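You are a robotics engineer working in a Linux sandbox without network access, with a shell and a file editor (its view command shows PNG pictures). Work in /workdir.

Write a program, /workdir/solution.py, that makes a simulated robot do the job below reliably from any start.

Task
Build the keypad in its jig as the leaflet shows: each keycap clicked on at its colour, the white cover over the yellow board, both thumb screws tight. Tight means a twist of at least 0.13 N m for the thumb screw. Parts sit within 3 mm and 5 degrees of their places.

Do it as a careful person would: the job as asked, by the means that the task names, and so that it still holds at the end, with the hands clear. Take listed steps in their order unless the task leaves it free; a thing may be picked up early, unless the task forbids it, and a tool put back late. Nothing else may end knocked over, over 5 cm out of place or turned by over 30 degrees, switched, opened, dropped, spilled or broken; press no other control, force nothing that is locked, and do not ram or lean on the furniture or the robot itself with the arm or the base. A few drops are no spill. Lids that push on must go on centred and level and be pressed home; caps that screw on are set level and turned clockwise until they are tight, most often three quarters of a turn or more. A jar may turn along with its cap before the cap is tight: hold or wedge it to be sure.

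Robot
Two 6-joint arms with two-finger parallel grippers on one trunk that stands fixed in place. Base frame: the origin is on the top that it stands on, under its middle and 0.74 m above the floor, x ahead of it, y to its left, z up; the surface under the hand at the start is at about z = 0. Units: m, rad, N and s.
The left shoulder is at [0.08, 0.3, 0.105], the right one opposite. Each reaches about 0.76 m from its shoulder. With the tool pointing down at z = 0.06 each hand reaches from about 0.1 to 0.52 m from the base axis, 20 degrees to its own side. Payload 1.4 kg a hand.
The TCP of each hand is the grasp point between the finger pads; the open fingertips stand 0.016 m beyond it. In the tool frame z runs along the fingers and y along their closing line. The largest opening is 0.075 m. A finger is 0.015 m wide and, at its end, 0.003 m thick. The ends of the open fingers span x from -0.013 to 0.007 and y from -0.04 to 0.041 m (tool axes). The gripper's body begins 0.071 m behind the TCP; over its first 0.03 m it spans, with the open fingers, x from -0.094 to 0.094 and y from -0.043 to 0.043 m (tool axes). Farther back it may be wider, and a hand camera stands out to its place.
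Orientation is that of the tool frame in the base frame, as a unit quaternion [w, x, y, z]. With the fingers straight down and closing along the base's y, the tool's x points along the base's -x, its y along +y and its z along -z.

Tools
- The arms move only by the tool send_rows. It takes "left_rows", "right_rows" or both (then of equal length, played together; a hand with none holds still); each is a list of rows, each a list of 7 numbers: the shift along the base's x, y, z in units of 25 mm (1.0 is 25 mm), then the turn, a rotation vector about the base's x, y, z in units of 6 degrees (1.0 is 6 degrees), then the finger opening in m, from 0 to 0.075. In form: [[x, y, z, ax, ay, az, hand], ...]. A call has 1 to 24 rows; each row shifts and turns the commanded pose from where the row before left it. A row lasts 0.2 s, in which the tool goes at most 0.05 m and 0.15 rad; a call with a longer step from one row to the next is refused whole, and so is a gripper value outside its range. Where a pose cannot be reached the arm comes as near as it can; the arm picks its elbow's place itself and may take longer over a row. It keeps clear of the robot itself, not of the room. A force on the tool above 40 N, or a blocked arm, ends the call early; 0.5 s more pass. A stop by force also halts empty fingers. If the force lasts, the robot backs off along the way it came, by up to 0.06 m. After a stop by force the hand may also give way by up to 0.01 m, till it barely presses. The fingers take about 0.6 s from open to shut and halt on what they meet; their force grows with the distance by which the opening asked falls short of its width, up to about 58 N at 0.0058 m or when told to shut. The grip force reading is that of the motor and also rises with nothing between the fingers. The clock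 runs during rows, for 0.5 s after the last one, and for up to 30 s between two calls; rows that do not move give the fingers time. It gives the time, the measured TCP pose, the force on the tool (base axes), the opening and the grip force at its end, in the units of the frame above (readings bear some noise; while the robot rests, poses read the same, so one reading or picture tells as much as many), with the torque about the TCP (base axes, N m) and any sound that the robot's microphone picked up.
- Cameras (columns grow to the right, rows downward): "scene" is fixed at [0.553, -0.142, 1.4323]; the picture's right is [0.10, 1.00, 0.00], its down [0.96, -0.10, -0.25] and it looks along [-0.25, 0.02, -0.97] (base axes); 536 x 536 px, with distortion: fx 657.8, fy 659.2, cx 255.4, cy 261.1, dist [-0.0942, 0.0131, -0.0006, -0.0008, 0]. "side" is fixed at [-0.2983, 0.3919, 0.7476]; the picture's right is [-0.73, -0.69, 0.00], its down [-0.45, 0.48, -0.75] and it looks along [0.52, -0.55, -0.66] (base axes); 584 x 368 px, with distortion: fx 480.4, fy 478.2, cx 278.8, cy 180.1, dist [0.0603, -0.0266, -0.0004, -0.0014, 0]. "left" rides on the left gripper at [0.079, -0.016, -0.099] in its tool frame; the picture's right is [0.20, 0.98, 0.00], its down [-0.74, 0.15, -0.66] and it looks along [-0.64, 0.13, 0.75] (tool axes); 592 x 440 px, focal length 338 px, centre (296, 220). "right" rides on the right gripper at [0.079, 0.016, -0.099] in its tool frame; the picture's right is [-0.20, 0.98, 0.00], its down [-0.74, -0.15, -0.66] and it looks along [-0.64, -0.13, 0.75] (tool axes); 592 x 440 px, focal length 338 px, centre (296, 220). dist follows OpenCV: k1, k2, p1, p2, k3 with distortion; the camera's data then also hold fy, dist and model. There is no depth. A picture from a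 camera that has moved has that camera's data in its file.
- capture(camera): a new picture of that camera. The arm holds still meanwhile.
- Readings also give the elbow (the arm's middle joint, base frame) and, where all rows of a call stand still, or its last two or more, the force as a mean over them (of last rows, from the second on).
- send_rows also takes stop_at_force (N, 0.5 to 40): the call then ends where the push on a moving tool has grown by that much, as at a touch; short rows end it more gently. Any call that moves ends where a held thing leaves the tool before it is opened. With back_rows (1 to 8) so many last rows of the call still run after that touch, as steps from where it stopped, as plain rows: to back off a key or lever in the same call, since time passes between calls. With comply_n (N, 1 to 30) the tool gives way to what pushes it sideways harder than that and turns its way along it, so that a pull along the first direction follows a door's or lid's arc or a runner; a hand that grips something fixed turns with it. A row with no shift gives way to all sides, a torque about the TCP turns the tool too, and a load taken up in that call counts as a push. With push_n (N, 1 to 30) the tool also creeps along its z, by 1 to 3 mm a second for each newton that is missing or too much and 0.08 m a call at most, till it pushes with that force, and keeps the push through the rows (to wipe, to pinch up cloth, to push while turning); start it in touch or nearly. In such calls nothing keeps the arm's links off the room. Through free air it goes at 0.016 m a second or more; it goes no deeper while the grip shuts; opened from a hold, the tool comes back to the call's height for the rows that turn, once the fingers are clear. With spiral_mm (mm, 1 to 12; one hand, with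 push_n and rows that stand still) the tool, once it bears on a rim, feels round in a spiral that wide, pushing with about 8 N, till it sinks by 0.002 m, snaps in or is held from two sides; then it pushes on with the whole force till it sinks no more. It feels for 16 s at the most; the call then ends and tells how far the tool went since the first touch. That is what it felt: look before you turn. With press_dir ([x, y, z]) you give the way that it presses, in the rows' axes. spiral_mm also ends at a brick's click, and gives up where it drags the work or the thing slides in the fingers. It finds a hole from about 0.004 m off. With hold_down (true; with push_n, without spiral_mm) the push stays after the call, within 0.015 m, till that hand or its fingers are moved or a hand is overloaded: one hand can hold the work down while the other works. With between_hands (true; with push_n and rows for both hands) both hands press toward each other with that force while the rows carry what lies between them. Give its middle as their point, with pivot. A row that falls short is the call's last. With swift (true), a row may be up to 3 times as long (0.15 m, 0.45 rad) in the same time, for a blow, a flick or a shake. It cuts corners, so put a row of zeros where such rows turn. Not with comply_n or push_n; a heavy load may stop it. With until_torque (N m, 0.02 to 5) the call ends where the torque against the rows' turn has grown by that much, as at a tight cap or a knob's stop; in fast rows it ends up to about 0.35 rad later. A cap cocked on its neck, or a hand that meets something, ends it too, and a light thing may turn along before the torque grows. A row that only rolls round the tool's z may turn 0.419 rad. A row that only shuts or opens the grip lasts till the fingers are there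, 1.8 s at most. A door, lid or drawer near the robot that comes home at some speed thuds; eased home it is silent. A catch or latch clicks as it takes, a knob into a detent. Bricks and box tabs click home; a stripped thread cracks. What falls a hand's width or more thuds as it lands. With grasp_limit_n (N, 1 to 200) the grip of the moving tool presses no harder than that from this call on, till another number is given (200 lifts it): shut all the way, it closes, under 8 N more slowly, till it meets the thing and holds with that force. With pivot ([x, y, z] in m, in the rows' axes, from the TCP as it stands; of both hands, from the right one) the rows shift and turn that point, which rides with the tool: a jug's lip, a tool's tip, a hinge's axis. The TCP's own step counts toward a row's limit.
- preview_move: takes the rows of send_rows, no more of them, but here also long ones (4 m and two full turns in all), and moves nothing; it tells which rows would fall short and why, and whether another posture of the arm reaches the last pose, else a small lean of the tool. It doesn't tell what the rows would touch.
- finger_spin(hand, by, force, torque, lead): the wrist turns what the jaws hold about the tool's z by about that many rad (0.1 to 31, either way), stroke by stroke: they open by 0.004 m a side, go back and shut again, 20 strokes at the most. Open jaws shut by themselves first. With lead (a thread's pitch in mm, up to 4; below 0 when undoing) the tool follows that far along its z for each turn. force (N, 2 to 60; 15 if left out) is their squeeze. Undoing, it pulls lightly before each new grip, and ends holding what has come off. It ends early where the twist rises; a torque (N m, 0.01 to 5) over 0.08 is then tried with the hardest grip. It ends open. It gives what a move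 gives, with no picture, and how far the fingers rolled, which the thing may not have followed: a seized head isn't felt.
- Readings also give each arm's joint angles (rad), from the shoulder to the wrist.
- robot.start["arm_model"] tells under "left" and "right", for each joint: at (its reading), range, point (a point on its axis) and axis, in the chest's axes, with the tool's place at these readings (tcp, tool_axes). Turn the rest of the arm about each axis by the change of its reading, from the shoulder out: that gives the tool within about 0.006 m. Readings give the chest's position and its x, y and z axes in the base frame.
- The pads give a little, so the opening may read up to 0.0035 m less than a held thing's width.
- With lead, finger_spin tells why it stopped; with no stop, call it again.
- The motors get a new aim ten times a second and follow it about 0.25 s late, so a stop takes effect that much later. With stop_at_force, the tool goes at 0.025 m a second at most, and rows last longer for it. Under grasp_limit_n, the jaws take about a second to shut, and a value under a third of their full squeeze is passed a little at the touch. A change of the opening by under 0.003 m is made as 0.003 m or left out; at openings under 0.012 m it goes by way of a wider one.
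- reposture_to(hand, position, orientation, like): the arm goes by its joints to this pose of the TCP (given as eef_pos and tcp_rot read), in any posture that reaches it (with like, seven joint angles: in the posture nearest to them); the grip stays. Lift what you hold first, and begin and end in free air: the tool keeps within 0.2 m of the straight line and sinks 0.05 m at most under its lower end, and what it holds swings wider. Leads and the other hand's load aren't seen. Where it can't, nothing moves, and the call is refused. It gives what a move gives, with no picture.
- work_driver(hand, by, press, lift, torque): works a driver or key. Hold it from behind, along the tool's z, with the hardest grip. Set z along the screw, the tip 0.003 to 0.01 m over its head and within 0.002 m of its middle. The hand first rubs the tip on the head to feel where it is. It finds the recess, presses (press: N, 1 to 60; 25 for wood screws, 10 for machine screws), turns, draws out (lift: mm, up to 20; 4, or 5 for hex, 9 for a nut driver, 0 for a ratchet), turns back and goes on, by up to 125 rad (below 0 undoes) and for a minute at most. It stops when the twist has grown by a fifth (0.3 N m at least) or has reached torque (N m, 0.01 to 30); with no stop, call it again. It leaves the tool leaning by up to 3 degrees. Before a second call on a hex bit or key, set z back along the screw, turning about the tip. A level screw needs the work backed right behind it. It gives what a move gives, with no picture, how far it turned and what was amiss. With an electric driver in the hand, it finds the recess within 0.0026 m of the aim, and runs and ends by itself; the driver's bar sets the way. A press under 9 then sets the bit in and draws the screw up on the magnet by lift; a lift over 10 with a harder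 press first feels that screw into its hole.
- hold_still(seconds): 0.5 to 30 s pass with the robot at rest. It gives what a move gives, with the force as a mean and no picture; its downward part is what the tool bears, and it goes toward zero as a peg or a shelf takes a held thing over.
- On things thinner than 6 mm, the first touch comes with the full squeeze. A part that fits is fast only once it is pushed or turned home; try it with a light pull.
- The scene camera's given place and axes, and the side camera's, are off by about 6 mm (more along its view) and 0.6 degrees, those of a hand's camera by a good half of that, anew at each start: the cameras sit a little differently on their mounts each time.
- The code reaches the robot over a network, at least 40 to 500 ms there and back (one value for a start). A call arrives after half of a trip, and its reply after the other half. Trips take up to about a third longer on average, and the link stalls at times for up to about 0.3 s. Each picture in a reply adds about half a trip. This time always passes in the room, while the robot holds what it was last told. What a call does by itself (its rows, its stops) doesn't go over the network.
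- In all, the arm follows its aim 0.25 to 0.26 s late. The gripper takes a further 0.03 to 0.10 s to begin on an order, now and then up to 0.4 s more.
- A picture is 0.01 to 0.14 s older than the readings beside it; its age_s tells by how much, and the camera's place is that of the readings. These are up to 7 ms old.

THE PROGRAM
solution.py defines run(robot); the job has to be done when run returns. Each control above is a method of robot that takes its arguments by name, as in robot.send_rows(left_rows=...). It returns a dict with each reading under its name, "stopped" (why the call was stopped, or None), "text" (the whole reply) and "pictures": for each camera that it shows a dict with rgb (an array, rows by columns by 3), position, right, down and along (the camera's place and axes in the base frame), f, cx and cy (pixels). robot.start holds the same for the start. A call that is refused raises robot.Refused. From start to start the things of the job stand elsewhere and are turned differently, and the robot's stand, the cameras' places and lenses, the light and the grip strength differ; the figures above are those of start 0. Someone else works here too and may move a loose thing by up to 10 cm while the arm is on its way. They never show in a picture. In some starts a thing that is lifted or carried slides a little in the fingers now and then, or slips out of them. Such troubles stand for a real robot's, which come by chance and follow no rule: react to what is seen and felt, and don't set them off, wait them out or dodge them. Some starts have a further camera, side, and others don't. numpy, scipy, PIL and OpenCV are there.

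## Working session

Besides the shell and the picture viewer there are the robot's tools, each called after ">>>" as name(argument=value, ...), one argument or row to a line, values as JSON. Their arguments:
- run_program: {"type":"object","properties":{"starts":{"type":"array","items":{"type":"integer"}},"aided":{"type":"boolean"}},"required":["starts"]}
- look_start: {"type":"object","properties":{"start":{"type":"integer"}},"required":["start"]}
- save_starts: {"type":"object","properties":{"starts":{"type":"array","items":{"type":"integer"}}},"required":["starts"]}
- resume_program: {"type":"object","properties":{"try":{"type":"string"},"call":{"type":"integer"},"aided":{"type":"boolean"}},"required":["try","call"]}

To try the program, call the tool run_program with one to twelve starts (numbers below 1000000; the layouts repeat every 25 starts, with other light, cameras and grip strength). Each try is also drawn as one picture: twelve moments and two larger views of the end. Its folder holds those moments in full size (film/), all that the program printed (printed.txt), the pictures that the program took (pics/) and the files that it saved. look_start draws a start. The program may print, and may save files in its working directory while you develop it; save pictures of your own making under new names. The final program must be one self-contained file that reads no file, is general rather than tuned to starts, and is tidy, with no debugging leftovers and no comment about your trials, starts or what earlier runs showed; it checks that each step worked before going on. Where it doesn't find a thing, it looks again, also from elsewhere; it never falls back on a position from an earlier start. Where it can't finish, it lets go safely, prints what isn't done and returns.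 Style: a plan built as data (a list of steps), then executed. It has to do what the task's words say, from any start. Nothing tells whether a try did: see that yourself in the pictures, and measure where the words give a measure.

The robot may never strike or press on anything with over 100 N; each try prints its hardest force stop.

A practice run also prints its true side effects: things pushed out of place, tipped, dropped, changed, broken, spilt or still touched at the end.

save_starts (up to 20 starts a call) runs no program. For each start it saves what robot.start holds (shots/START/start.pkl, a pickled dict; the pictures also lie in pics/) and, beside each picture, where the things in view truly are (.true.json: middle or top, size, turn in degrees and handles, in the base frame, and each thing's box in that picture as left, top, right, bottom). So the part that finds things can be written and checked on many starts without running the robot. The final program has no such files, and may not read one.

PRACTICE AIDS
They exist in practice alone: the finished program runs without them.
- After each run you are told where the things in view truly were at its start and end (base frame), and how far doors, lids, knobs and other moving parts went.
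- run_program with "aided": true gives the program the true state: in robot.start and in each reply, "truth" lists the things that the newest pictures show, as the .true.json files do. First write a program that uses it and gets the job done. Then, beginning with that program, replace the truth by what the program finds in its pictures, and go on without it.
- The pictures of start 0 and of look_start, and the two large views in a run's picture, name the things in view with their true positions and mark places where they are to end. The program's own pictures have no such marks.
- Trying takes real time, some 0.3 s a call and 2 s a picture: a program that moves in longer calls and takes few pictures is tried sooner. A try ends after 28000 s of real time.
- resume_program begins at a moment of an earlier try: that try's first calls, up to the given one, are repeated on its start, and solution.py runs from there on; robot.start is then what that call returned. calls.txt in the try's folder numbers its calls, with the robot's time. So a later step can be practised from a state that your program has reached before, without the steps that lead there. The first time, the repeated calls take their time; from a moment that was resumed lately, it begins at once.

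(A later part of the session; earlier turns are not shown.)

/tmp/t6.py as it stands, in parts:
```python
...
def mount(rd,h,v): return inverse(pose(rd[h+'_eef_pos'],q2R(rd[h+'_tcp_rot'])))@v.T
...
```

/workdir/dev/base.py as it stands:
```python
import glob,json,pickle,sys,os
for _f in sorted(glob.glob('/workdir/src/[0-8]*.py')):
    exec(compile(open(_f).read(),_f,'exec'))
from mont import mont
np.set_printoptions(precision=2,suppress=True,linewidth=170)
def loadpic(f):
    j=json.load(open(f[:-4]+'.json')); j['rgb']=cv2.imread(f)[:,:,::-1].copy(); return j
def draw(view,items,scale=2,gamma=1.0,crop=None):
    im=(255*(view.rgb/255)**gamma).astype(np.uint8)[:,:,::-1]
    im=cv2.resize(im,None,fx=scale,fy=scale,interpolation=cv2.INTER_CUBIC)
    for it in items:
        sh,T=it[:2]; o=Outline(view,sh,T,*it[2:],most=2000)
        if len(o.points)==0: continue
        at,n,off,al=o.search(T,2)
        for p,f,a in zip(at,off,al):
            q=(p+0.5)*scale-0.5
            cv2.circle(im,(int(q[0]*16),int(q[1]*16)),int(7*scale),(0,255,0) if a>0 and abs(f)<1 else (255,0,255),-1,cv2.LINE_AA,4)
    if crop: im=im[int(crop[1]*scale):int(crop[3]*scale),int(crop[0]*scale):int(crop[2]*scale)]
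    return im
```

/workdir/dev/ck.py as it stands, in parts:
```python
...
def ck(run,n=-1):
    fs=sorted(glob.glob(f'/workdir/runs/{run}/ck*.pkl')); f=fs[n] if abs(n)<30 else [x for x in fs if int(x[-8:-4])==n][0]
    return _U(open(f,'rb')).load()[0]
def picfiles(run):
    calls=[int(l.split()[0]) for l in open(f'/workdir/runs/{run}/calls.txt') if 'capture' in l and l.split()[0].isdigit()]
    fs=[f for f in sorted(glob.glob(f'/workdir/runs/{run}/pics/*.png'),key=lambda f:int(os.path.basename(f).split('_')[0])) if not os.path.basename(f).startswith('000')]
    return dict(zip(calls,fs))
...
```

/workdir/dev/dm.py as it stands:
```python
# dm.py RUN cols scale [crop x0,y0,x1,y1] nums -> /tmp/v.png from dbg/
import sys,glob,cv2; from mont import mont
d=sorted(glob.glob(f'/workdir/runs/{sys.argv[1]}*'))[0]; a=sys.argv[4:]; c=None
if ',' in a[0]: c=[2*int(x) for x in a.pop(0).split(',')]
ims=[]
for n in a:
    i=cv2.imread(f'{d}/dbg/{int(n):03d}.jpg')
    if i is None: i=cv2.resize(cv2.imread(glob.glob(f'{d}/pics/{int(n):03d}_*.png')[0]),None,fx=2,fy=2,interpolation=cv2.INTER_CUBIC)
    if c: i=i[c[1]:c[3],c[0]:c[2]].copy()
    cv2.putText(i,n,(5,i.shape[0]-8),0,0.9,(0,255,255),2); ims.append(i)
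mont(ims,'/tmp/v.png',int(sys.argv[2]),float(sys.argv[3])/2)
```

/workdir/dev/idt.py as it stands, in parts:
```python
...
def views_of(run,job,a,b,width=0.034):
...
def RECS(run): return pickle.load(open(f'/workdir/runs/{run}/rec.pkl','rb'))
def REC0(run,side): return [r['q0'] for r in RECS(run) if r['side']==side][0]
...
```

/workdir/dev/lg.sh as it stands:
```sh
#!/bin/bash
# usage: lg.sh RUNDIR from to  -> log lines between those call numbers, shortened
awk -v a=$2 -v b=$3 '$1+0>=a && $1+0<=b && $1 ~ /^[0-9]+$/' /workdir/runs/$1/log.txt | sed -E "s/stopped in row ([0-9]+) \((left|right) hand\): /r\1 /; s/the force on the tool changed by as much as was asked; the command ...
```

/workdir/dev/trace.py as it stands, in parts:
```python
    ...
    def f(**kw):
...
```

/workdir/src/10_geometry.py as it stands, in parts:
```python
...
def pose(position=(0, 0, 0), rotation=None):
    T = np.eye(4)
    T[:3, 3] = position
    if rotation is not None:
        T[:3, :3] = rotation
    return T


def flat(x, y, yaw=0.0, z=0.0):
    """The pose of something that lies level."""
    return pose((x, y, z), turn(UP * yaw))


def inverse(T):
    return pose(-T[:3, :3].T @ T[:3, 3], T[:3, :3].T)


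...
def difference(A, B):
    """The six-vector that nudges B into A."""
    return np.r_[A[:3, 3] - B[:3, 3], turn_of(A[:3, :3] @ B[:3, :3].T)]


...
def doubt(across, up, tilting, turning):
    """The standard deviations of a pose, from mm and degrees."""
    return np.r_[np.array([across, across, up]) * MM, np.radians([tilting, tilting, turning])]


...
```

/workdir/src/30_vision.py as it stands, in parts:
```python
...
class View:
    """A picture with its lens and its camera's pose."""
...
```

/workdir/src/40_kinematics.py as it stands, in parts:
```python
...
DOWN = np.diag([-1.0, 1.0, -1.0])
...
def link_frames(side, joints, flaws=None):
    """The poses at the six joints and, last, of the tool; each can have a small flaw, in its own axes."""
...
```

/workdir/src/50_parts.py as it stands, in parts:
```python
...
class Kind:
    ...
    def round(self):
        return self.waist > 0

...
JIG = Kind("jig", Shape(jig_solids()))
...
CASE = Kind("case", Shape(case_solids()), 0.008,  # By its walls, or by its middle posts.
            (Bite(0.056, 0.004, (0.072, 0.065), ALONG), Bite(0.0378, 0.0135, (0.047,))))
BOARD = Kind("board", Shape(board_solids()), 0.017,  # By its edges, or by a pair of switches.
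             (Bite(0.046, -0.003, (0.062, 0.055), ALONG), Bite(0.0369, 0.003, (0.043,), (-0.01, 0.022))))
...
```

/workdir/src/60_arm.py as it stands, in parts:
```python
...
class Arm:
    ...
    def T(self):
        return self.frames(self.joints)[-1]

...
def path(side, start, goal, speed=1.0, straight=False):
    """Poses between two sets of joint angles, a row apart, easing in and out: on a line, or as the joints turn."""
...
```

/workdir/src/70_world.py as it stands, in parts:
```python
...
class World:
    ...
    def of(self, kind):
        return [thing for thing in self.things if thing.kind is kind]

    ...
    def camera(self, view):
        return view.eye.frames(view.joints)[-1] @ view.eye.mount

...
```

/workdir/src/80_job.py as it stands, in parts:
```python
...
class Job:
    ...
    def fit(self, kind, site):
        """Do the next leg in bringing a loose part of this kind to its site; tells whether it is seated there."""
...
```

View /tmp/v.png

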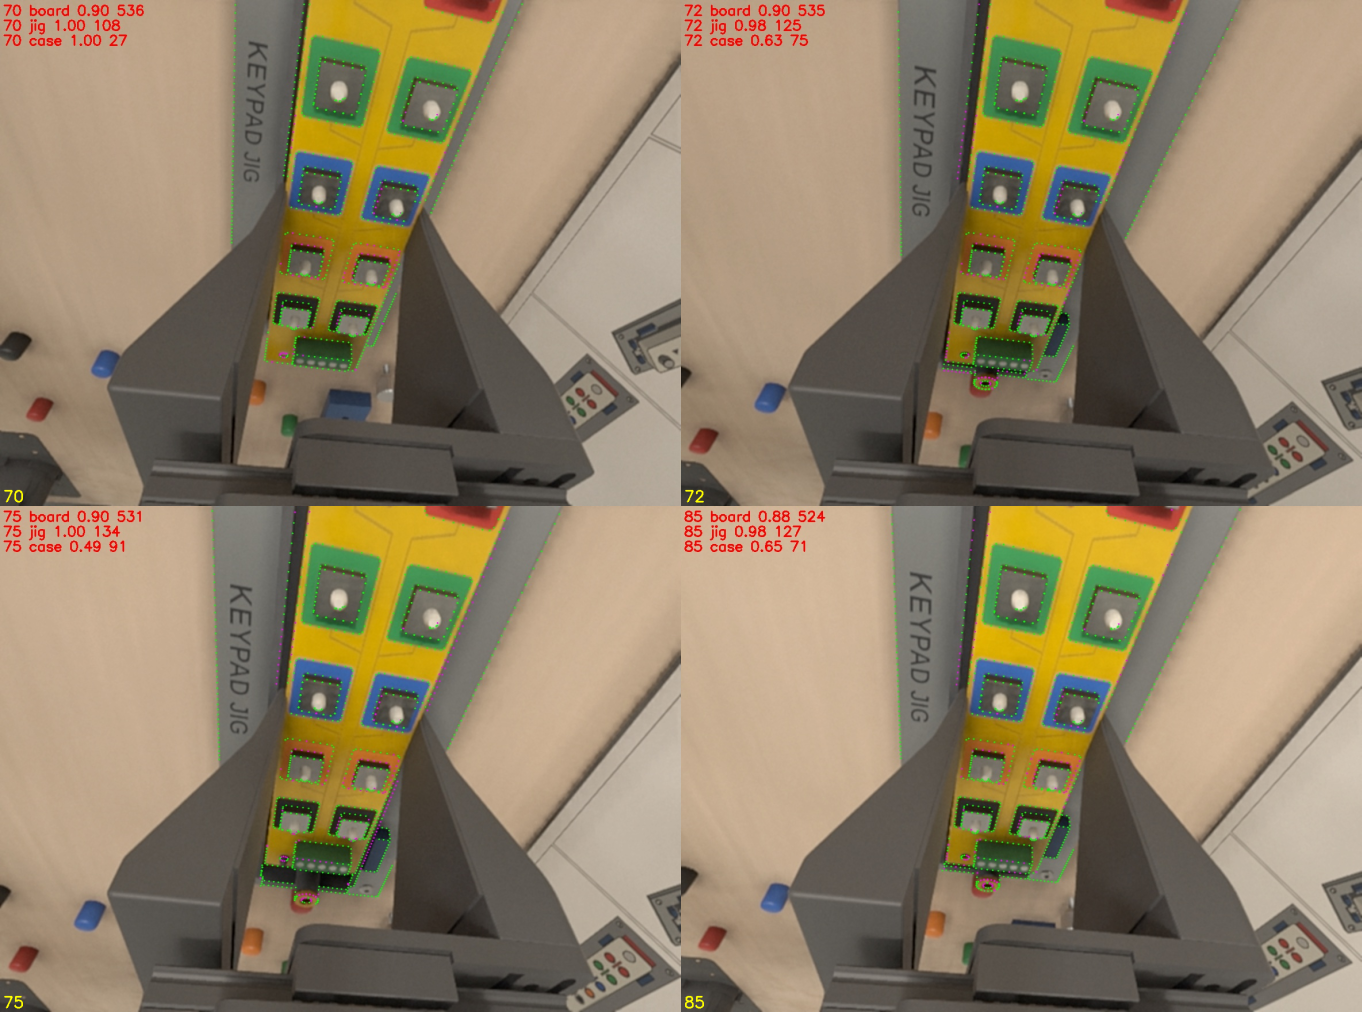

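```bash
cd /workdir; for k in board cover; do echo "== $k: first contact: believed off, next look's believed, TRUE"; for d in runs/035_* runs/040_*; do awk -v k=$k -v d=${d##*_} '$2=="put"&&$3==k&&$0~/ 0.00[56]/{on=1;n=0} on&&$2=="contact"{c=1;next} on&&c&&$2=="look"{s=$0; sub(/.*look/,"",s); c=0; last=s; if(n++==0) first=s} on&&$2=="SEATED"{print d,n,first; on=0} on&&$2=="TROUBLE"{print d,"FAIL",first; on=0}' $d/log.txt | head -2; done; done | sed 's/  */ /g; s/\[ /[/g' | cut -c1-150; cd dev; python3 dm.py 040_start222 2 1.15 56 59
```

```text
== board: first contact: believed off, next look's believed, TRUE
start101 1 board* 0.91 jig 0.94 cover 0.97 case 0.84 off [0.1 0.8 0.4][-0.3 0.1 0.1] TRUE [0. 0.5 -0.5] tilt 0,0
start143 3 board* 0.86 jig 0.96 case 0.82 off [1.5 0.6 3.6][-2. -0.4 0.7] TRUE [1. 0.5 2.5] tilt 2,0
start150 1 board* 0.91 jig 0.95 case 0.69 off [-0.1 0.4 0.3][0.1 0.1 0. ] TRUE [0. 0.5 -0.5] tilt 0,0
start156 2 board* 0.85 jig 0.98 cover 0.00 case 0.65 off [-0.1 0.4 2.7][-0.2 0.3 0.1] TRUE [1. -0.5 0.5] tilt 0,0
start157 1 board* 0.89 jig 0.99 case 0.68 off [-0.3 0.7 0.4][0.1 -0. -0. ] TRUE [0. -0.5 -0.5] tilt 0,0
start161 1 board* 0.90 jig 0.95 case 0.72 off [-0.2 -0.4 0.4][-0.2 -0.2 0. ] TRUE [0. -0.5 -0.5] tilt 0,0
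start162 1 board* 0.86 jig 0.99 cover 0.82 case 0.86 off [-0.4 -0.9 0.7][-0.1 0.4 0. ] TRUE [-1. -0.5 -0.5] tilt 0,0
start164 1 board* 0.88 jig 0.80 case 0.74 off [0.2 0.9 0.2][0.1 0.1 0.3] TRUE [0. 0.5 -0.5] tilt 0,0
start165 1 board* 0.89 jig 0.99 case 0.85 green 0.90 off [-0.3 0.6 0.4][-0.1 -0. 0. ] TRUE [0. -0.5 -0.5] tilt 0,0
start169 1 board* 0.88 jig 0.90 case 0.67 off [-0.3 -0.3 0.5][0. 0.2 0.1] TRUE [-1. 0.5 -0.5] tilt 0,0
start200 1 board* 0.91 jig 0.96 case 0.73 off [-0.1 0.4 0.3][0.1 0.2 0.2] TRUE [0. 0.5 -0.5] tilt 0,0
start201 1 board* 0.91 jig 0.95 cover 0.93 case 0.70 off [0. 0.6 0.3][-0.3 0. 0.1] TRUE [0. -0.5 -0.5] tilt 0,0
start206 1 board* 0.88 jig 0.98 cover 0.00 case 0.73 off [-0. -1.4 1.3][-0.2 0.1 -0.2] TRUE [0. -0.5 0.5] tilt 0,0
start207 1 board* 0.88 jig 0.98 case 0.74 off [0. 1. 0.2][0.1 0.1 -0. ] TRUE [1. 0.5 -0.5] tilt 0,0
start211 1 board* 0.88 jig 0.99 case 0.91 off [0.2 0.2 0. ][-0.4 -0.1 -0.2] TRUE [0. -0.5 -0.5] tilt 0,0
start212 1 board* 0.91 jig 0.95 cover 0.84 case 0.71 off [0.1 -0.2 0.5][-0.1 0.2 0.3] TRUE [1. 0.5 -0.5] tilt 0,0
start215 1 board* 0.86 jig 0.96 case 0.98 green 0.90 off [-0.3 0.4 0.7][-0.2 0. 0. ] TRUE [0. 0.5 -0.5] tilt 0,0
start218 1 board* 0.83 jig 0.96 case 0.85 off [-0. 0.9 0.4][-0.2 0.2 0. ] TRUE [0. -0.5 -0.5] tilt 0,0
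start220 1 board* 0.90 jig 0.80 case 0.91 off [-0.2 -0. 0.3][0.1 0.1 -0. ] TRUE [-1. 0.5 -0.5] tilt 0,0
start222 FAIL board* 0.90 jig 1.00 case 0.49 off [-1. 1.6 3.7][1.3 0. -0.2] TRUE [2. 0.5 2.5] tilt 2,0
start222 FAIL board* 0.90 jig 0.98 case 0.56 off [-0.3 2.2 4.2][1.4 -0.1 0. ] TRUE [2. -0.5 2.5] tilt 2,0
start223 1 board* 0.89 jig 0.80 case 0.85 off [-0.4 0.4 0. ][0. 0.2 0.2] TRUE [-1. -0.5 -0.5] tilt 0,0
start224 1 board* 0.89 jig 0.85 case 0.95 off [-0. 0.1 0.6][0. -0.1 -0.1] TRUE [0. 0.5 -0.5] tilt 0,0
== cover: first contact: believed off, next look's believed, TRUE
start101 1 cover* 0.97 jig 0.98 thumb 0.96 off [-0.8 1.6 1.1][0. -0.3 0. ] TRUE [-1. 0.5 0. ] tilt 0,0
start143 1 cover* 0.94 jig 0.98 off [-0.7 -0.1 0.8][-0.3 -0.1 -0.1] TRUE [0. -0.5 0. ] tilt 0,0
start150 1 cover* 0.93 jig 0.93 off [-0.2 -0.2 0.3][-0.5 -0.5 0.4] TRUE [1. 0.5 0. ] tilt 0,0
start156 1 cover* 0.94 jig 1.00 off [-0.6 0.8 1.2][-0.3 -0.4 0.2] TRUE [0. -0.5 0. ] tilt 0,0
start157 1 cover* 0.92 jig 0.98 off [-0.2 0.6 0.6][-0.1 -0.2 0.3] TRUE [1. -0.5 -1. ] tilt 0,0
start161 1 cover* 0.98 jig 0.99 off [0.1 0.2 0.3][0.1 0.1 0.2] TRUE [0. -0.5 -1. ] tilt 0,0
start162 1 cover* 1.00 jig 0.97 off [-0.7 0.8 0.9][0.1 0.1 -0. ] TRUE [0. -0.5 -1. ] tilt 0,0
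start164 1 cover* 0.99 jig 0.90 off [-0. 0.6 0.5][-0. 0.1 -0.2] TRUE [-1. -0.5 -1. ] tilt 0,0
start165 1 cover* 0.98 jig 0.98 off [-0.1 1. 0.4][0.1 0. 0.1] TRUE [-1. -0.5 -1. ] tilt 0,0
start169 1 cover* 0.90 jig 0.79 off [0.5 -0.1 -0.4][0.1 0.1 -0.1] TRUE [0. -0.5 -1. ] tilt 0,0
start200 FAIL cover* 0.93 jig 0.95 off [0.3 0.8 3.3][-0.1 0.2 0.3] TRUE [0. -1.5 1. ] tilt 1,0
start200 1 cover* 0.94 jig 0.86 off [0.2 0.1 0.4][-0.1 0.2 -0.2] TRUE [0. 0.5 -1. ] tilt 0,0
start201 1 cover* 0.99 jig 0.99 thumb 0.96 off [-0.4 0.8 1. ][0.2 0. 0.1] TRUE [0. 0.5 -1. ] tilt 0,0
start206 1 cover* 0.91 jig 1.00 off [-0.5 -0.8 0. ][-0.1 -0.4 -0.1] TRUE [0. -0.5 0. ] tilt 0,0
start207 1 cover* 0.96 jig 1.00 off [-0.9 -0.5 -0.8][-0.4 0.1 -0.1] TRUE [0. -0.5 0. ] tilt 0,0
start211 1 cover* 0.98 jig 1.00 off [-0.2 0.4 0.4][-0. -0.1 -0. ] TRUE [1. -0.5 -1. ] tilt 0,0
start212 1 cover* 0.99 jig 1.00 off [-0.2 1.1 0.6][0.1 0.2 0.1] TRUE [-1. -0.5 -1. ] tilt 0,0
start215 1 cover* 0.95 jig 0.97 off [-0.5 0.8 0.6][0.1 0.1 -0. ] TRUE [0. -0.5 -1. ] tilt 0,0
start218 1 cover* 0.96 jig 0.80 off [-0.3 -0.5 0.5][-0.2 -0.4 -0.1] TRUE [1. -0.5 0. ] tilt 0,0
start220 1 cover* 1.00 jig 0.90 off [0.3 0.1 -0.3][-0.1 -0.1 0. ] TRUE [0. -0.5 -1. ] tilt 0,0
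start223 1 cover* 0.89 jig 0.97 off [0.2 -0.3 0.6][-0.3 -0. 0.3] TRUE [0. -0.5 -1. ] tilt 0,0
start224 FAIL cover* 0.97 jig 0.98 case 0.63 board 0.42 off [12.2 -4.8 7.8][-0.6 -2.5 -1.9] TRUE [12. -4.5 8. ] tilt 2,0
```

View /tmp/v.png

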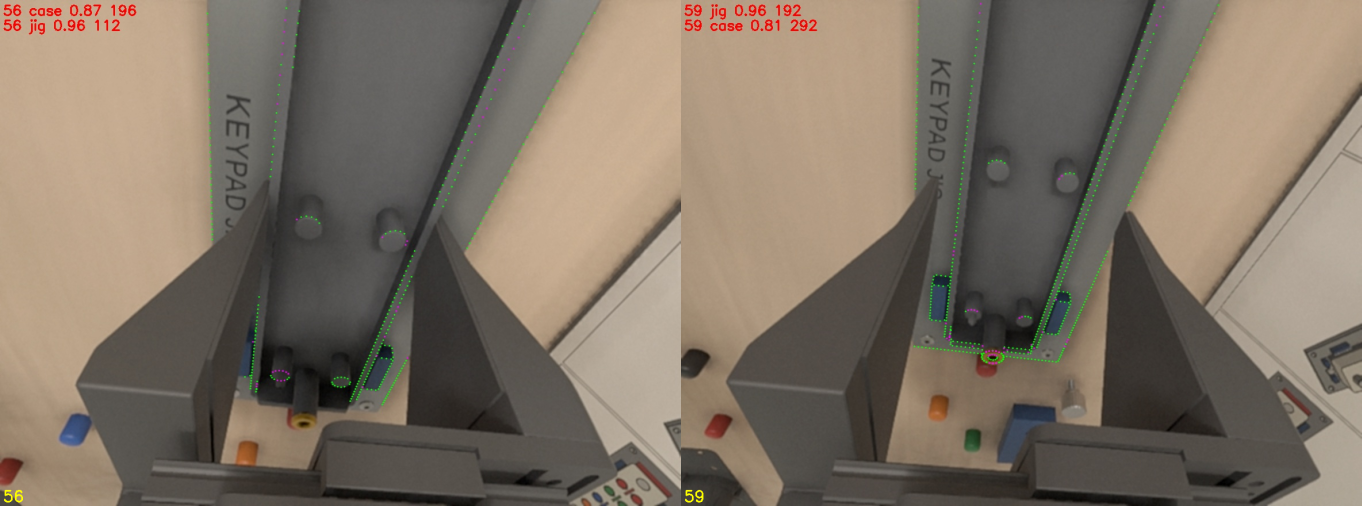

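```bash
cd /workdir/dev; cat dm.py; cat ck.py; python3 dm.py 040_start222 2 3 200,200,420,400 77 115
```

```text
# dm.py RUN cols scale [crop x0,y0,x1,y1] nums -> /tmp/v.png from dbg/
import sys,glob,cv2; from mont import mont
d=sorted(glob.glob(f'/workdir/runs/{sys.argv[1]}*'))[0]; a=sys.argv[4:]; c=None
if ',' in a[0]: c=[2*int(x) for x in a.pop(0).split(',')]
ims=[]
for n in a:
    i=cv2.imread(f'{d}/dbg/{int(n):03d}.jpg')
    if i is None: i=cv2.resize(cv2.imread(glob.glob(f'{d}/pics/{int(n):03d}_*.png')[0]),None,fx=2,fy=2,interpolation=cv2.INTER_CUBIC)
    if c: i=i[c[1]:c[3],c[0]:c[2]].copy()
    cv2.putText(i,n,(5,i.shape[0]-8),0,0.9,(0,255,255),2); ims.append(i)
mont(ims,'/tmp/v.png',int(sys.argv[2]),float(sys.argv[3])/2)
import sys; sys.path.insert(0,'/workdir/dev')
from base import *
import pickle as _pk
class Dummy:
    class Refused(Exception): pass
class _U(_pk.Unpickler):
    def persistent_load(s,p):
        if p=='robot': return Dummy()
        if p[:2]=='C:': return globals()[p[2:]]
        return {k.name:k for k in list(globals().values())+list(CAPS.values()) if isinstance(k,Kind)}[p[2:]]
    def find_class(s,m,n):
        return globals()[n] if n in globals() and m not in('numpy','builtins') and not m.startswith('numpy') else super().find_class(m,n)
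def ck(run,n=-1):
    fs=sorted(glob.glob(f'/workdir/runs/{run}/ck*.pkl')); f=fs[n] if abs(n)<30 else [x for x in fs if int(x[-8:-4])==n][0]
    return _U(open(f,'rb')).load()[0]
def picfiles(run):
    calls=[int(l.split()[0]) for l in open(f'/workdir/runs/{run}/calls.txt') if 'capture' in l and l.split()[0].isdigit()]
    fs=[f for f in sorted(glob.glob(f'/workdir/runs/{run}/pics/*.png'),key=lambda f:int(os.path.basename(f).split('_')[0])) if not os.path.basename(f).startswith('000')]
    return dict(zip(calls,fs))
Thing.bite=None; Thing.stray=False; Job.lost={}
```

View /tmp/v.png

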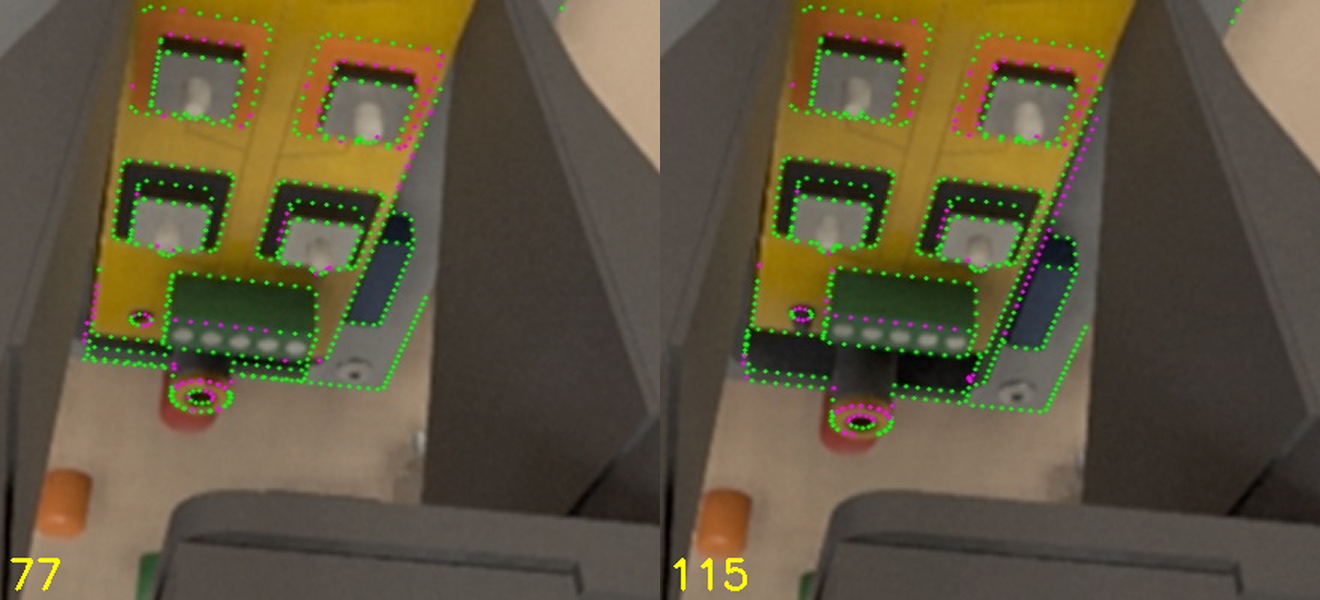

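```bash
cd /workdir/dev; cat > an1.py <<'E'
exec(open('/workdir/dev/idt.py').read().split("KINDS=")[0])
np.set_printoptions(precision=2,suppress=True,linewidth=200)
run=sys.argv[1]; job=ck(run,int(sys.argv[2])); w=job.world
six=lambda d: f'{d[:3]*1e3} {np.degrees(d[3:])}'
jig,case,board=(w.of(k)[0] for k in (JIG,CASE,BOARD))
print('case in jig',six(difference(inverse(jig.T)@case.T,np.eye(4))))
for a in job.arms:
    p=loadpic(f'/workdir/runs/{run}/pics/000_{a.side}.png'); q=REC0(run,a.side)
    given=inverse(link_frames(a.side,q)[-1])@View(p).T
    print(a.side,'mount change',six(difference(a.mount,given)), 'err', np.degrees(a.error[:,3:]).round(1).tolist())
for n in map(int,sys.argv[3:]):
    v=views_of(run,job,n-1,n,0.0449)[0]; arm=v.eye; cam=w.camera(v)
    Tb=inverse(cam)@case.T@flat(0,0,0,0.018+0.007)
    weak=np.diag(doubt(10,10,3,3)**-2)
    fb=max((fit(v,BOARD.shape,Tb@flat(dx,0,0,dz),weak,(),(12,8,5,3,2,2,2)) for dx in (-0.003,0,0.003) for dz in (-0.004,0)),key=lambda f:f.score)
    fj=fit(v,JIG.shape,inverse(cam)@jig.T,weak,[(BOARD.shape,fb.T),(CASE.shape,inverse(cam)@case.T)],(12,8,5,3,2,2,2))
    print(n,f'{fb.score:.2f} {fj.score:.2f} board in jig',six(difference(inverse(fj.T)@fb.T,np.eye(4))),'| board in believed jig',six(difference(inverse(jig.T)@cam@fb.T,np.eye(4))),'| in tool',six(difference(arm.mount@fb.T,flat(0,0)@pose(rotation=DOWN*np.sign((arm.mount@fb.T)[1,1])*np.array([1,1,np.sign((arm.mount@fb.T)[1,1])])))))
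E
python3 an1.py 040_start222 59 72 77 82 87; for s in 220 223; do grep "STEP set the board\|SEATED board" ../runs/040_start$s/log.txt; done
```

```text
case in jig [-0.65 -0.7   8.  ] [ 0.01 -0.02 -0.1 ]
left mount change [-2.13 -3.32  2.36] [-0.21 -0.37  0.08] err [[-0.1, -0.9, 0.0], [0.2, 0.6, -0.0], [0.0, 0.1, -0.1], [-0.1, -0.6, -0.1], [0.3, -0.1, 0.1], [0.0, -0.1, 2.7], [0.0, 0.2, 0.1], [0.1, 0.0, -0.0]]
right mount change [-1.99 -1.48  2.34] [ 0.07 -0.34 -0.11] err [[-0.5, -0.8, -0.9], [0.1, 0.1, -0.0], [0.2, 1.1, 0.1], [0.0, 1.9, 0.1], [-1.2, 0.1, 0.1], [-0.0, 0.1, 2.0], [-0.0, -0.0, 0.1], [-0.1, 0.1, 0.1]]
72 0.86 1.00 board in jig [ 0.81  0.83 33.47] [ 0.06 -0.28 -0.25] | board in believed jig [-0.13  2.22 32.83] [-0.2  -0.1  -0.02] | in tool [ 0.22 -0.16 11.9 ] [-0.1  -0.18 -0.3 ]
77 0.87 0.99 board in jig [-0.88  1.52 34.28] [ 0.    0.32 -1.07] | board in believed jig [-1.63  2.21 34.41] [-0.29  0.27 -0.83] | in tool [ 0.23 -0.17 11.73] [-0.14  1.   -0.31]
82 0.87 0.98 board in jig [ 0.61  2.01 34.94] [ 0.01  0.06 -0.94] | board in believed jig [ 0.29  2.76 34.83] [-0.18 -0.   -0.71] | in tool [ 0.24 -0.18 11.62] [-0.05  1.85 -0.27]
87 0.88 0.99 board in jig [ 1.34  1.73 34.29] [-0.37 -0.33 -0.95] | board in believed jig [ 1.42  2.14 34.4 ] [-0.28 -0.14 -0.94] | in tool [ 0.27 -0.18 11.64] [-0.04  1.48 -0.28]
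  42 STEP set the board onto its pins
  58    SEATED board 0.0055
  44 STEP set the board onto its pins
  60    SEATED board 0.0055
```

```bash
cd /workdir; n=$(grep "STEP put on the cover" runs/040_start224/log.txt | awk '{print $1}'); dev/lg.sh 040_start224 $n $((n+50)) 180; echo ...; dev/lg.sh 040_start224 440 500 230 | head -40
```

```text
 319 CK cpu 8 clock 539.0
 319 STEP put on the cover
 319 pick cover [484.5 467.9 -0.0 yaw 83.4 tilt 0.0] left bite 0.056 cost 0.4 lean -10
 324 look cover 1.00 [484.4 465.9 0.0 yaw 83.2 tilt 0.0] TRUE [480.0 465.0 -0.5 yaw 84.0 tilt 0.0] 0
 326 lowered [ 0.7 -1.2 1.2][-0.1 0.1 0.1] [-0.6 0.1 0.3]
 327 shut 0.0554
 329 look cover* 0.67 [485.4 467.5 37.6 yaw 83.3 tilt 0.2] TRUE [480.0 465.0 36.5 yaw 84.0 tilt 0.0] 0
 329 grip [-3.5 0. 1.4][ 0.1 -0.2 -0.2] 0.0554
 329 put cover [338.7 172.6 20.0 yaw -90.0 tilt 0.1] 0.0066 cost 0.5 tool x [0.0, 0.99, -0.17]
 334 look cover* 0.16 cover* 0.00 cover* 0.97 jig 1.00 off [ 0.9 0.9 26. ][ 0. -0.9 0.3] TRUE [ 2. 0.5 25. ] tilt 1,0
 336 look cover* 0.97 jig 0.98 case 1.00 board 0.42 off [12.1 -3.2 11.5][-0.4 -2.7 -0.8] TRUE [14. -3.5 12. ] tilt 3,0
 338 look cover* 0.98 jig 0.98 case 0.91 board 0.42 off [11.5 -3.5 9.5][-1.7 -2.4 -1. ] TRUE [14. -4.5 10. ] tilt 3,0
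 340 look cover* 0.97 jig 0.88 case 0.85 board 0.42 off [10.6 -4.1 9.6][-1.4 -2.2 -1.6] TRUE [13. -4.5 10. ] tilt 3,0
 341 {'stopped': "r7 FORCE"}
 342 contact [13.1 -4.9 7.3][-0.5 -2.8 -1.7] [-0.2 0. 2.4]
 343 look cover* 0.97 jig 0.98 case 0.63 board 0.42 off [12.2 -4.8 7.8][-0.6 -2.5 -1.9] TRUE [12. -4.5 8. ] tilt 2,0
 343 MISSED cover 0.0066
 345 look cover* 0.97 jig 0.94 case 1.00 board 0.43 off [10.1 -4. 10.3][-0.7 -2.3 -1.5] TRUE [13. -5.5 11. ] tilt 2,1
 347 look cover* 0.97 jig 0.94 case 1.00 board 0.44 off [10.1 -4.2 9.9][-0.8 -1.9 -1.6] TRUE [12. -5.5 11. ] tilt 2,0
 349 look cover* 0.97 jig 0.94 case 1.00 board 0.44 off [10.1 -3.9 10.1][-0.8 -2.1 -1.6] TRUE [12. -5.5 11. ] tilt 2,0
 350 {'stopped': "r6 FORCE"}
 351 contact [12.6 -5.7 7.3][-0.9 -2.8 -1.9] [-0.7 0.1 -0.4]
 352 look cover* 0.98 jig 1.00 case 0.67 board 0.46 off [11.3 -5.5 7.8][-0.7 -2.6 -2.1] TRUE [12. -5.5 8. ] tilt 2,0
 352 MISSED cover 0.0066
 354 look cover* 0.97 jig 0.90 case 1.00 board 0.44 off [ 9.4 -3.4 9.4][-0.7 -1.8 -1.6] TRUE [12. -5.5 10. ] tilt 2,2
 356 look cover* 0.97 jig 0.85 case 0.97 board 0.45 off [ 9.3 -3.7 9.4][-0.7 -1.9 -1.7] TRUE [12. -5.5 10. ] tilt 2,2
 358 look cover* 0.98 jig 0.89 case 1.00 board 0.46 off [ 8.8 -4.1 10.4][-0.9 -1.8 -1.7] TRUE [12. -5.5 9. ] tilt 2,4
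 359 {'stopped': "r6 FORCE"}
 360 contact [13.1 -4.7 7.5][-0.5 -2.9 -2.1] [0.4 0.5 1.8]
 361 look cover* 0.97 jig 0.98 case 0.44 board 0.40 off [11.5 -4.6 8.1][-0.3 -2.7 -2.1] TRUE [12. -4.5 8. ] tilt 2,0
 361 MISSED cover 0.0066
 363 look cover* 0.98 jig 0.98 case 1.00 board 0.41 off [ 9.4 -2.4 9.4][-0.8 -1.8 -1.7] TRUE [12. -4.5 9. ] tilt 2,1
 365 look cover* 0.97 jig 1.00 case 1.00 board 0.44 off [ 9.3 -3.4 9.5][-1. -1.8 -1.7] TRUE [12. -4.5 10. ] tilt 2,2
 367 look cover* 0.98 jig 1.00 case 0.98 board 0.44 off [10.1 -3.6 10.7][-1.2 -1.9 -1.1] TRUE [13. -4.5 9. ] tilt 2,4
 368 {'stopped': "r5 FORCE"}
 369 contact [14.7 -4.3 9.7][-0.9 -3.1 -0.8] [1.3 0.4 3.4]
...
 440 {'stopped': "r9 FORCE"}
 441 contact [16.6 -0.8 7.7][-0.1 -3.5 2.8] [-1.2 1.5 -0.7]
 442 look cover* 0.99 jig 0.00 case 0.00 board 0.00 off [15.8 -0.9 7.7][-0.2 -3.5 2.8] TRUE [12. -0.5 7. ] tilt 3,0
 442 MISSED cover 0.0066
 444 look cover* 0.86 jig 1.00 case 1.00 board 0.65 off [7.1 0. 8.4][ 0.3 -0.9 2.3] TRUE [11. -0.5 4. ] tilt 1,11
 446 look cover* 0.87 jig 1.00 case 1.00 board 0.00 off [ 6.5 -0.1 9.3][ 0.4 -1.4 2.3] TRUE [11. -0.5 5. ] tilt 2,12
 448 look cover* 0.87 jig 1.00 case 0.97 off [ 6. 0.2 10.9][ 0.4 -1. 2.2] TRUE [11. -0.5 6. ] tilt 2,14
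 449 {'stopped': "r9 FORCE"}
 450 contact [16.4 -1.5 7.4][-0.6 -3. 2.3] [ 2.3 -0.3 0.7]
 451 look cover* 0.99 jig 0.00 case 0.00 board 0.00 off [15.7 -1.6 7.5][-0.2 -3. 2.6] TRUE [12. -0.5 7. ] tilt 2,0
 451 MISSED cover 0.0066
 451 TROUBLE the cover does not go home
 453 put cover [370.0 480.0 0.0 yaw 30.0 tilt 0.0] 0.0 cost 0.0 tool x [-0.86, -0.49, -0.16]
 455 {'left hand out of reach, approached as far as the arm can': 'row 2 (row 2: joint 4 at its end (1 is at the shoulder); short by 0.009 m and 0.035 rad)'}
 456 TROUBLE the left arm fell short
 456 put cover [370.0 480.0 0.0 yaw 30.0 tilt 0.0] 0.0 cost 0.0 tool x [-0.86, -0.49, -0.16]
 458 {'left hand out of reach, approached as far as the arm can': 'row 1 (row 1: joint 4 at its end (1 is at the shoulder); short by 0.024 m and 0.105 rad)'}
 459 TROUBLE the left arm fell short
 459 put cover [370.0 480.0 0.0 yaw 30.0 tilt 0.0] 0.0 cost 0.0 tool x [-0.86, -0.49, -0.16]
 461 {'left hand out of reach, approached as far as the arm can': 'row 1 (row 1: joint 4 at its end (1 is at the shoulder); short by 0.028 m and 0.122 rad)'}
 462 TROUBLE the left arm fell short
 462 put cover [370.0 480.0 0.0 yaw 30.0 tilt 0.0] 0.0 cost 0.0 tool x [-0.86, -0.49, -0.16]
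 464 {'left hand out of reach, approached as far as the arm can': 'row 1 (row 1: joint 4 at its end (1 is at the shoulder); short by 0.026 m and 0.122 rad)'}
 465 TROUBLE the left arm fell short
 465 put cover [370.0 480.0 0.0 yaw 30.0 tilt 0.0] 0.0 cost 0.0 tool x [-0.86, -0.49, -0.16]
 467 {'left hand out of reach, approached as far as the arm can': 'row 1 (row 1: joint 4 at its end (1 is at the shoulder); short by 0.027 m and 0.122 rad)'}
 468 TROUBLE the left arm fell short
 468 put cover [370.0 480.0 0.0 yaw 30.0 tilt 0.0] 0.0 cost 0.0 tool x [-0.86, -0.49, -0.16]
 470 {'left hand out of reach, approached as far as the arm can': 'row 1 (row 1: joint 4 at its end (1 is at the shoulder); short by 0.027 m and 0.122 rad)'}
 471 TROUBLE the left arm fell short
 471 put cover [370.0 480.0 0.0 yaw 30.0 tilt 0.0] 0.0 cost 0.0 tool x [-0.86, -0.49, -0.16]
 473 {'left hand out of reach, approached as far as the arm can': 'row 1 (row 1: joint 4 at its end (1 is at the shoulder); short by 0.028 m and 0.122 rad)'}
 474 TROUBLE the left arm fell short
 474 put cover [370.0 480.0 0.0 yaw 30.0 tilt 0.0] 0.0 cost 0.0 tool x [-0.86, -0.49, -0.16]
 476 {'left hand out of reach, approached as far as the arm can': 'row 1 (row 1: joint 4 at its end (1 is at the shoulder); short by 0.027 m and 0.122 rad)'}
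 477 TROUBLE the left arm fell short
 477 GIVE UP
 477 put cover [250.0 180.0 -0.0 yaw -90.0 tilt 0.0] 0.0 cost 0.1 tool x [0.0, 0.99, -0.16]
 479 {'left hand out of reach, approached as far as the arm can': 'row 1 (row 1: joint 4 at its end (1 is at the shoulder); short by 0.026 m and 0.105 rad)'}
 481 {'left hand out of reach, approached as far as the arm can': 'row 1 (row 1: joint 4 at its end (1 is at the shoulder); short by 0.026 m and 0.122 rad)'}
```

```bash
cd /workdir/dev; cat > an2.py <<'E'
exec(open('/workdir/dev/idt.py').read().split("KINDS=")[0])
np.set_printoptions(precision=3,suppress=True,linewidth=200)
run,a,b=sys.argv[1],int(sys.argv[2]),int(sys.argv[3])
for r in RECS(run):
    if a<=r['call']<=b:
        F=lambda q: link_frames(r['side'],q)[-1]; d=difference(F(r['q']),F(r['aim']))
        print(r['call'],r['side'],r['n'],r['o'],'aim',r['aim'],'q-aim mrad',((r['q']-r['aim'])*1e3).round(),'mm',(d[:3]*1e3).round(1))
E
python3 an2.py 040_start224 326 345; python3 an2.py 040_start224 452 462;  python3 dm.py 040_start224 2 1.1 329 334 336 343; grep -n "" ../runs/040_start224/calls.txt | sed -n 331,338p | cut -c1-200
```

```text
326 left 9 {'stop_at_force': 8} aim [ 0.38   0.797  1.101  1.199 -0.16  -1.095] q-aim mrad [-1. -2. -8. 15. -9.  6.] mm [-1.8  0.6  2.9]
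327 left 0 {} aim [ 0.38   0.797  1.101  1.199 -0.16  -1.095] q-aim mrad [-0. -3. -5. 12. -9.  7.] mm [-2.1  0.9  2.5]
328 left 6 {} aim [ 0.38   0.794  0.937  1.372 -0.168 -1.09 ] q-aim mrad [  2.  -0.  11. -14.  -1.   2.] mm [ 0.7  1.2 -2.5]
331 left 4 {} aim [ 0.381  0.438  1.161  1.504 -0.168 -1.089] q-aim mrad [  3.   2.  14. -22.  -1.   0.] mm [ 2.1  2.  -4.2]
332 left 23 {} aim [-0.458  0.149  1.537  1.406  0.165  1.098] q-aim mrad [  1.  10.  -8.   8. -11. -14.] mm [ 0.5  1.9 -0.6]
333 left 3 {} aim [-0.455  0.158  1.811  1.128  0.163  1.099] q-aim mrad [ -3.  -2.  -1.   8. -19. -13.] mm [-0.8  2.8  1.1]
335 left 3 {} aim [-0.458  0.185  1.845  1.086  0.165  1.103] q-aim mrad [  2.  -4.  -9. -28. -22.   6.] mm [10.9 -0.3  3.2]
337 left 3 {} aim [-0.455  0.188  1.842  1.11   0.171  1.083] q-aim mrad [ -0.  -1.  -5. -51. -26.  28.] mm [15.8 -2.2  1.2]
339 left 3 {} aim [-0.468  0.198  1.825  1.129  0.139  1.068] q-aim mrad [  1.  -3.   1. -56.  -9.  43.] mm [14.8 -4.4 -0.2]
342 left 16 {'stop_at_force': 10} aim [-0.477  0.203  1.827  1.061  0.111  1.103] q-aim mrad [ 0.  1. -2.  1.  0.  0.] mm [ 0.3 -0.   0.2]
344 left 3 {} aim [-0.472  0.195  1.82   1.137  0.14   1.051] q-aim mrad [ -3.   1.   4. -63. -26.  46.] mm [16.3 -3.4 -1.8]
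452 left 4 {} aim [-0.413  0.124  1.84   1.321  0.357  1.107] q-aim mrad [  5.   1.  -3. -69. -34.  30.] mm [20.1 -0.5 -3.5]
331:331 557.9 s send_rows
332:332 563.6 s send_rows
333:333 565.2 s send_rows
334:334 565.5 s capture
335:335 567.9 s send_rows
336:336 568.2 s capture
337:337 570.5 s send_rows
338:338 570.8 s capture
```

View /tmp/v.png

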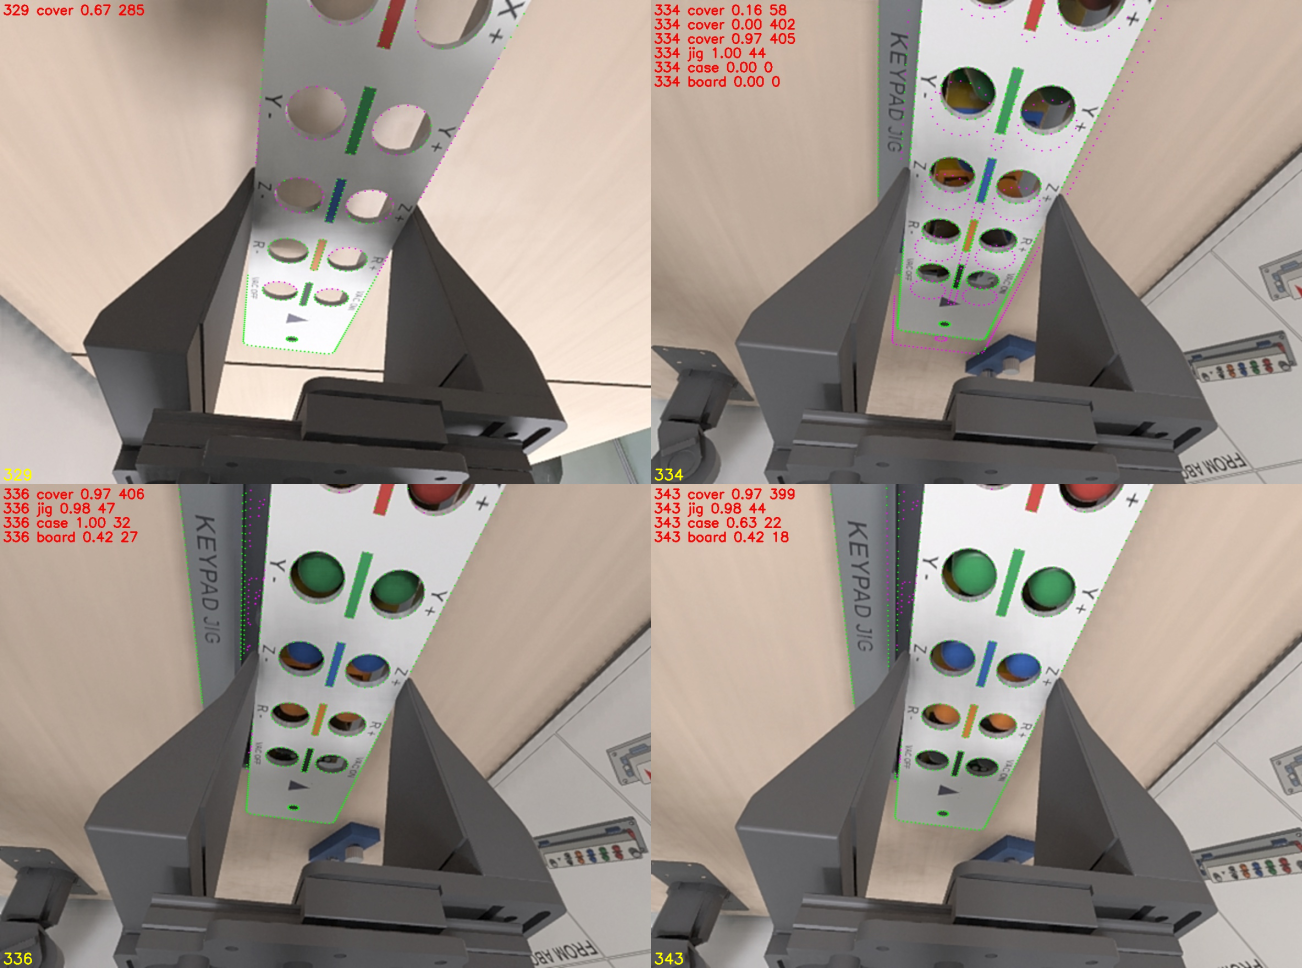

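```bash
cd /workdir/dev; ../dev/lg.sh 040_start224 306 319 170; python3 dm.py 040_start224 2 2.2 130,0,430,300 334 336; ls ../runs/040_start224/pics | sed -n 1,3p; ls ../runs/040_start224/film; python3 - <<'E'
exec(open('/workdir/dev/ck.py').read())
pf=picfiles('040_start224'); print([(c,os.path.basename(f)) for c,f in pf.items() if 305<c<345])
E
```

```text
 306 look black* 1.00 screw 0.89 thumb 0.93 thumb 0.69 [351.2 -136.1 42.0 yaw -60.0 tilt 0.6] TRUE [347.0 -137.0 43.0 yaw 7.0 tilt 0.0] 0
 306 grip [-3.9 -0.1 0.3][ 0.1 -0.6 0.1] 0.0134
 306 put black keycap [350.5 119.0 32.0 yaw -90.0 tilt 0.0] 0.0048 cost 2.3 tool x [-0.94, -0.0, -0.33]
 309 look black* 1.00 jig 0.75 case 0.74 board 0.80 off [-2.2 -0.2 23.3][-0.1 0.4 0. ] TRUE [-3.5 -1. 24.4] tilt 0,0
 311 look black* 0.89 jig 0.80 case 0.75 board 0.80 off [-2.2 1.1 6.7][ 0. 0.2 -0. ] TRUE [-3.5 1. 8.4] tilt 0,0
 313 look black* 0.86 jig 0.80 case 0.76 board 0.80 off [-2. 1.1 6.6][-0. 0.2 0. ] TRUE [-3.5 1. 8.4] tilt 0,0
 315 look black* 0.93 jig 0.74 case 0.75 board 0.80 off [ 0.3 -0.4 7. ][-0.1 0. 0. ] TRUE [-1.5 -1. 8.4] tilt 0,0
 316 {'stopped': "r15 FORCE", 'heard': 'snap'}
 317 contact [ 1.5 -0.6 -1.4][-0.4 -0.7 -0. ] [0.4 0.5 1.9]
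 317 SEATED black keycap 0.0048
 319 CK cpu 8 clock 539.0
 319 STEP put on the cover
 319 pick cover [484.5 467.9 -0.0 yaw 83.4 tilt 0.0] left bite 0.056 cost 0.4 lean -10
000_left.json
000_left.png
000_right.json
00_0s.png
01_23s.png
02_71s.png
03_95s.png
04_137s.png
05_175s.png
06_244s.png
07_310s.png
08_426s.png
09_535s.png
10_695s.png
11_765s.png
[(306, '348_left.png'), (309, '351_left.png'), (311, '353_left.png'), (313, '355_left.png'), (315, '357_left.png'), (324, '367_left.png'), (329, '372_left.png'), (334, '378_left.png'), (336, '380_left.png'), (338, '382_left.png'), (340, '384_left.png'), (343, '387_left.png')]
```

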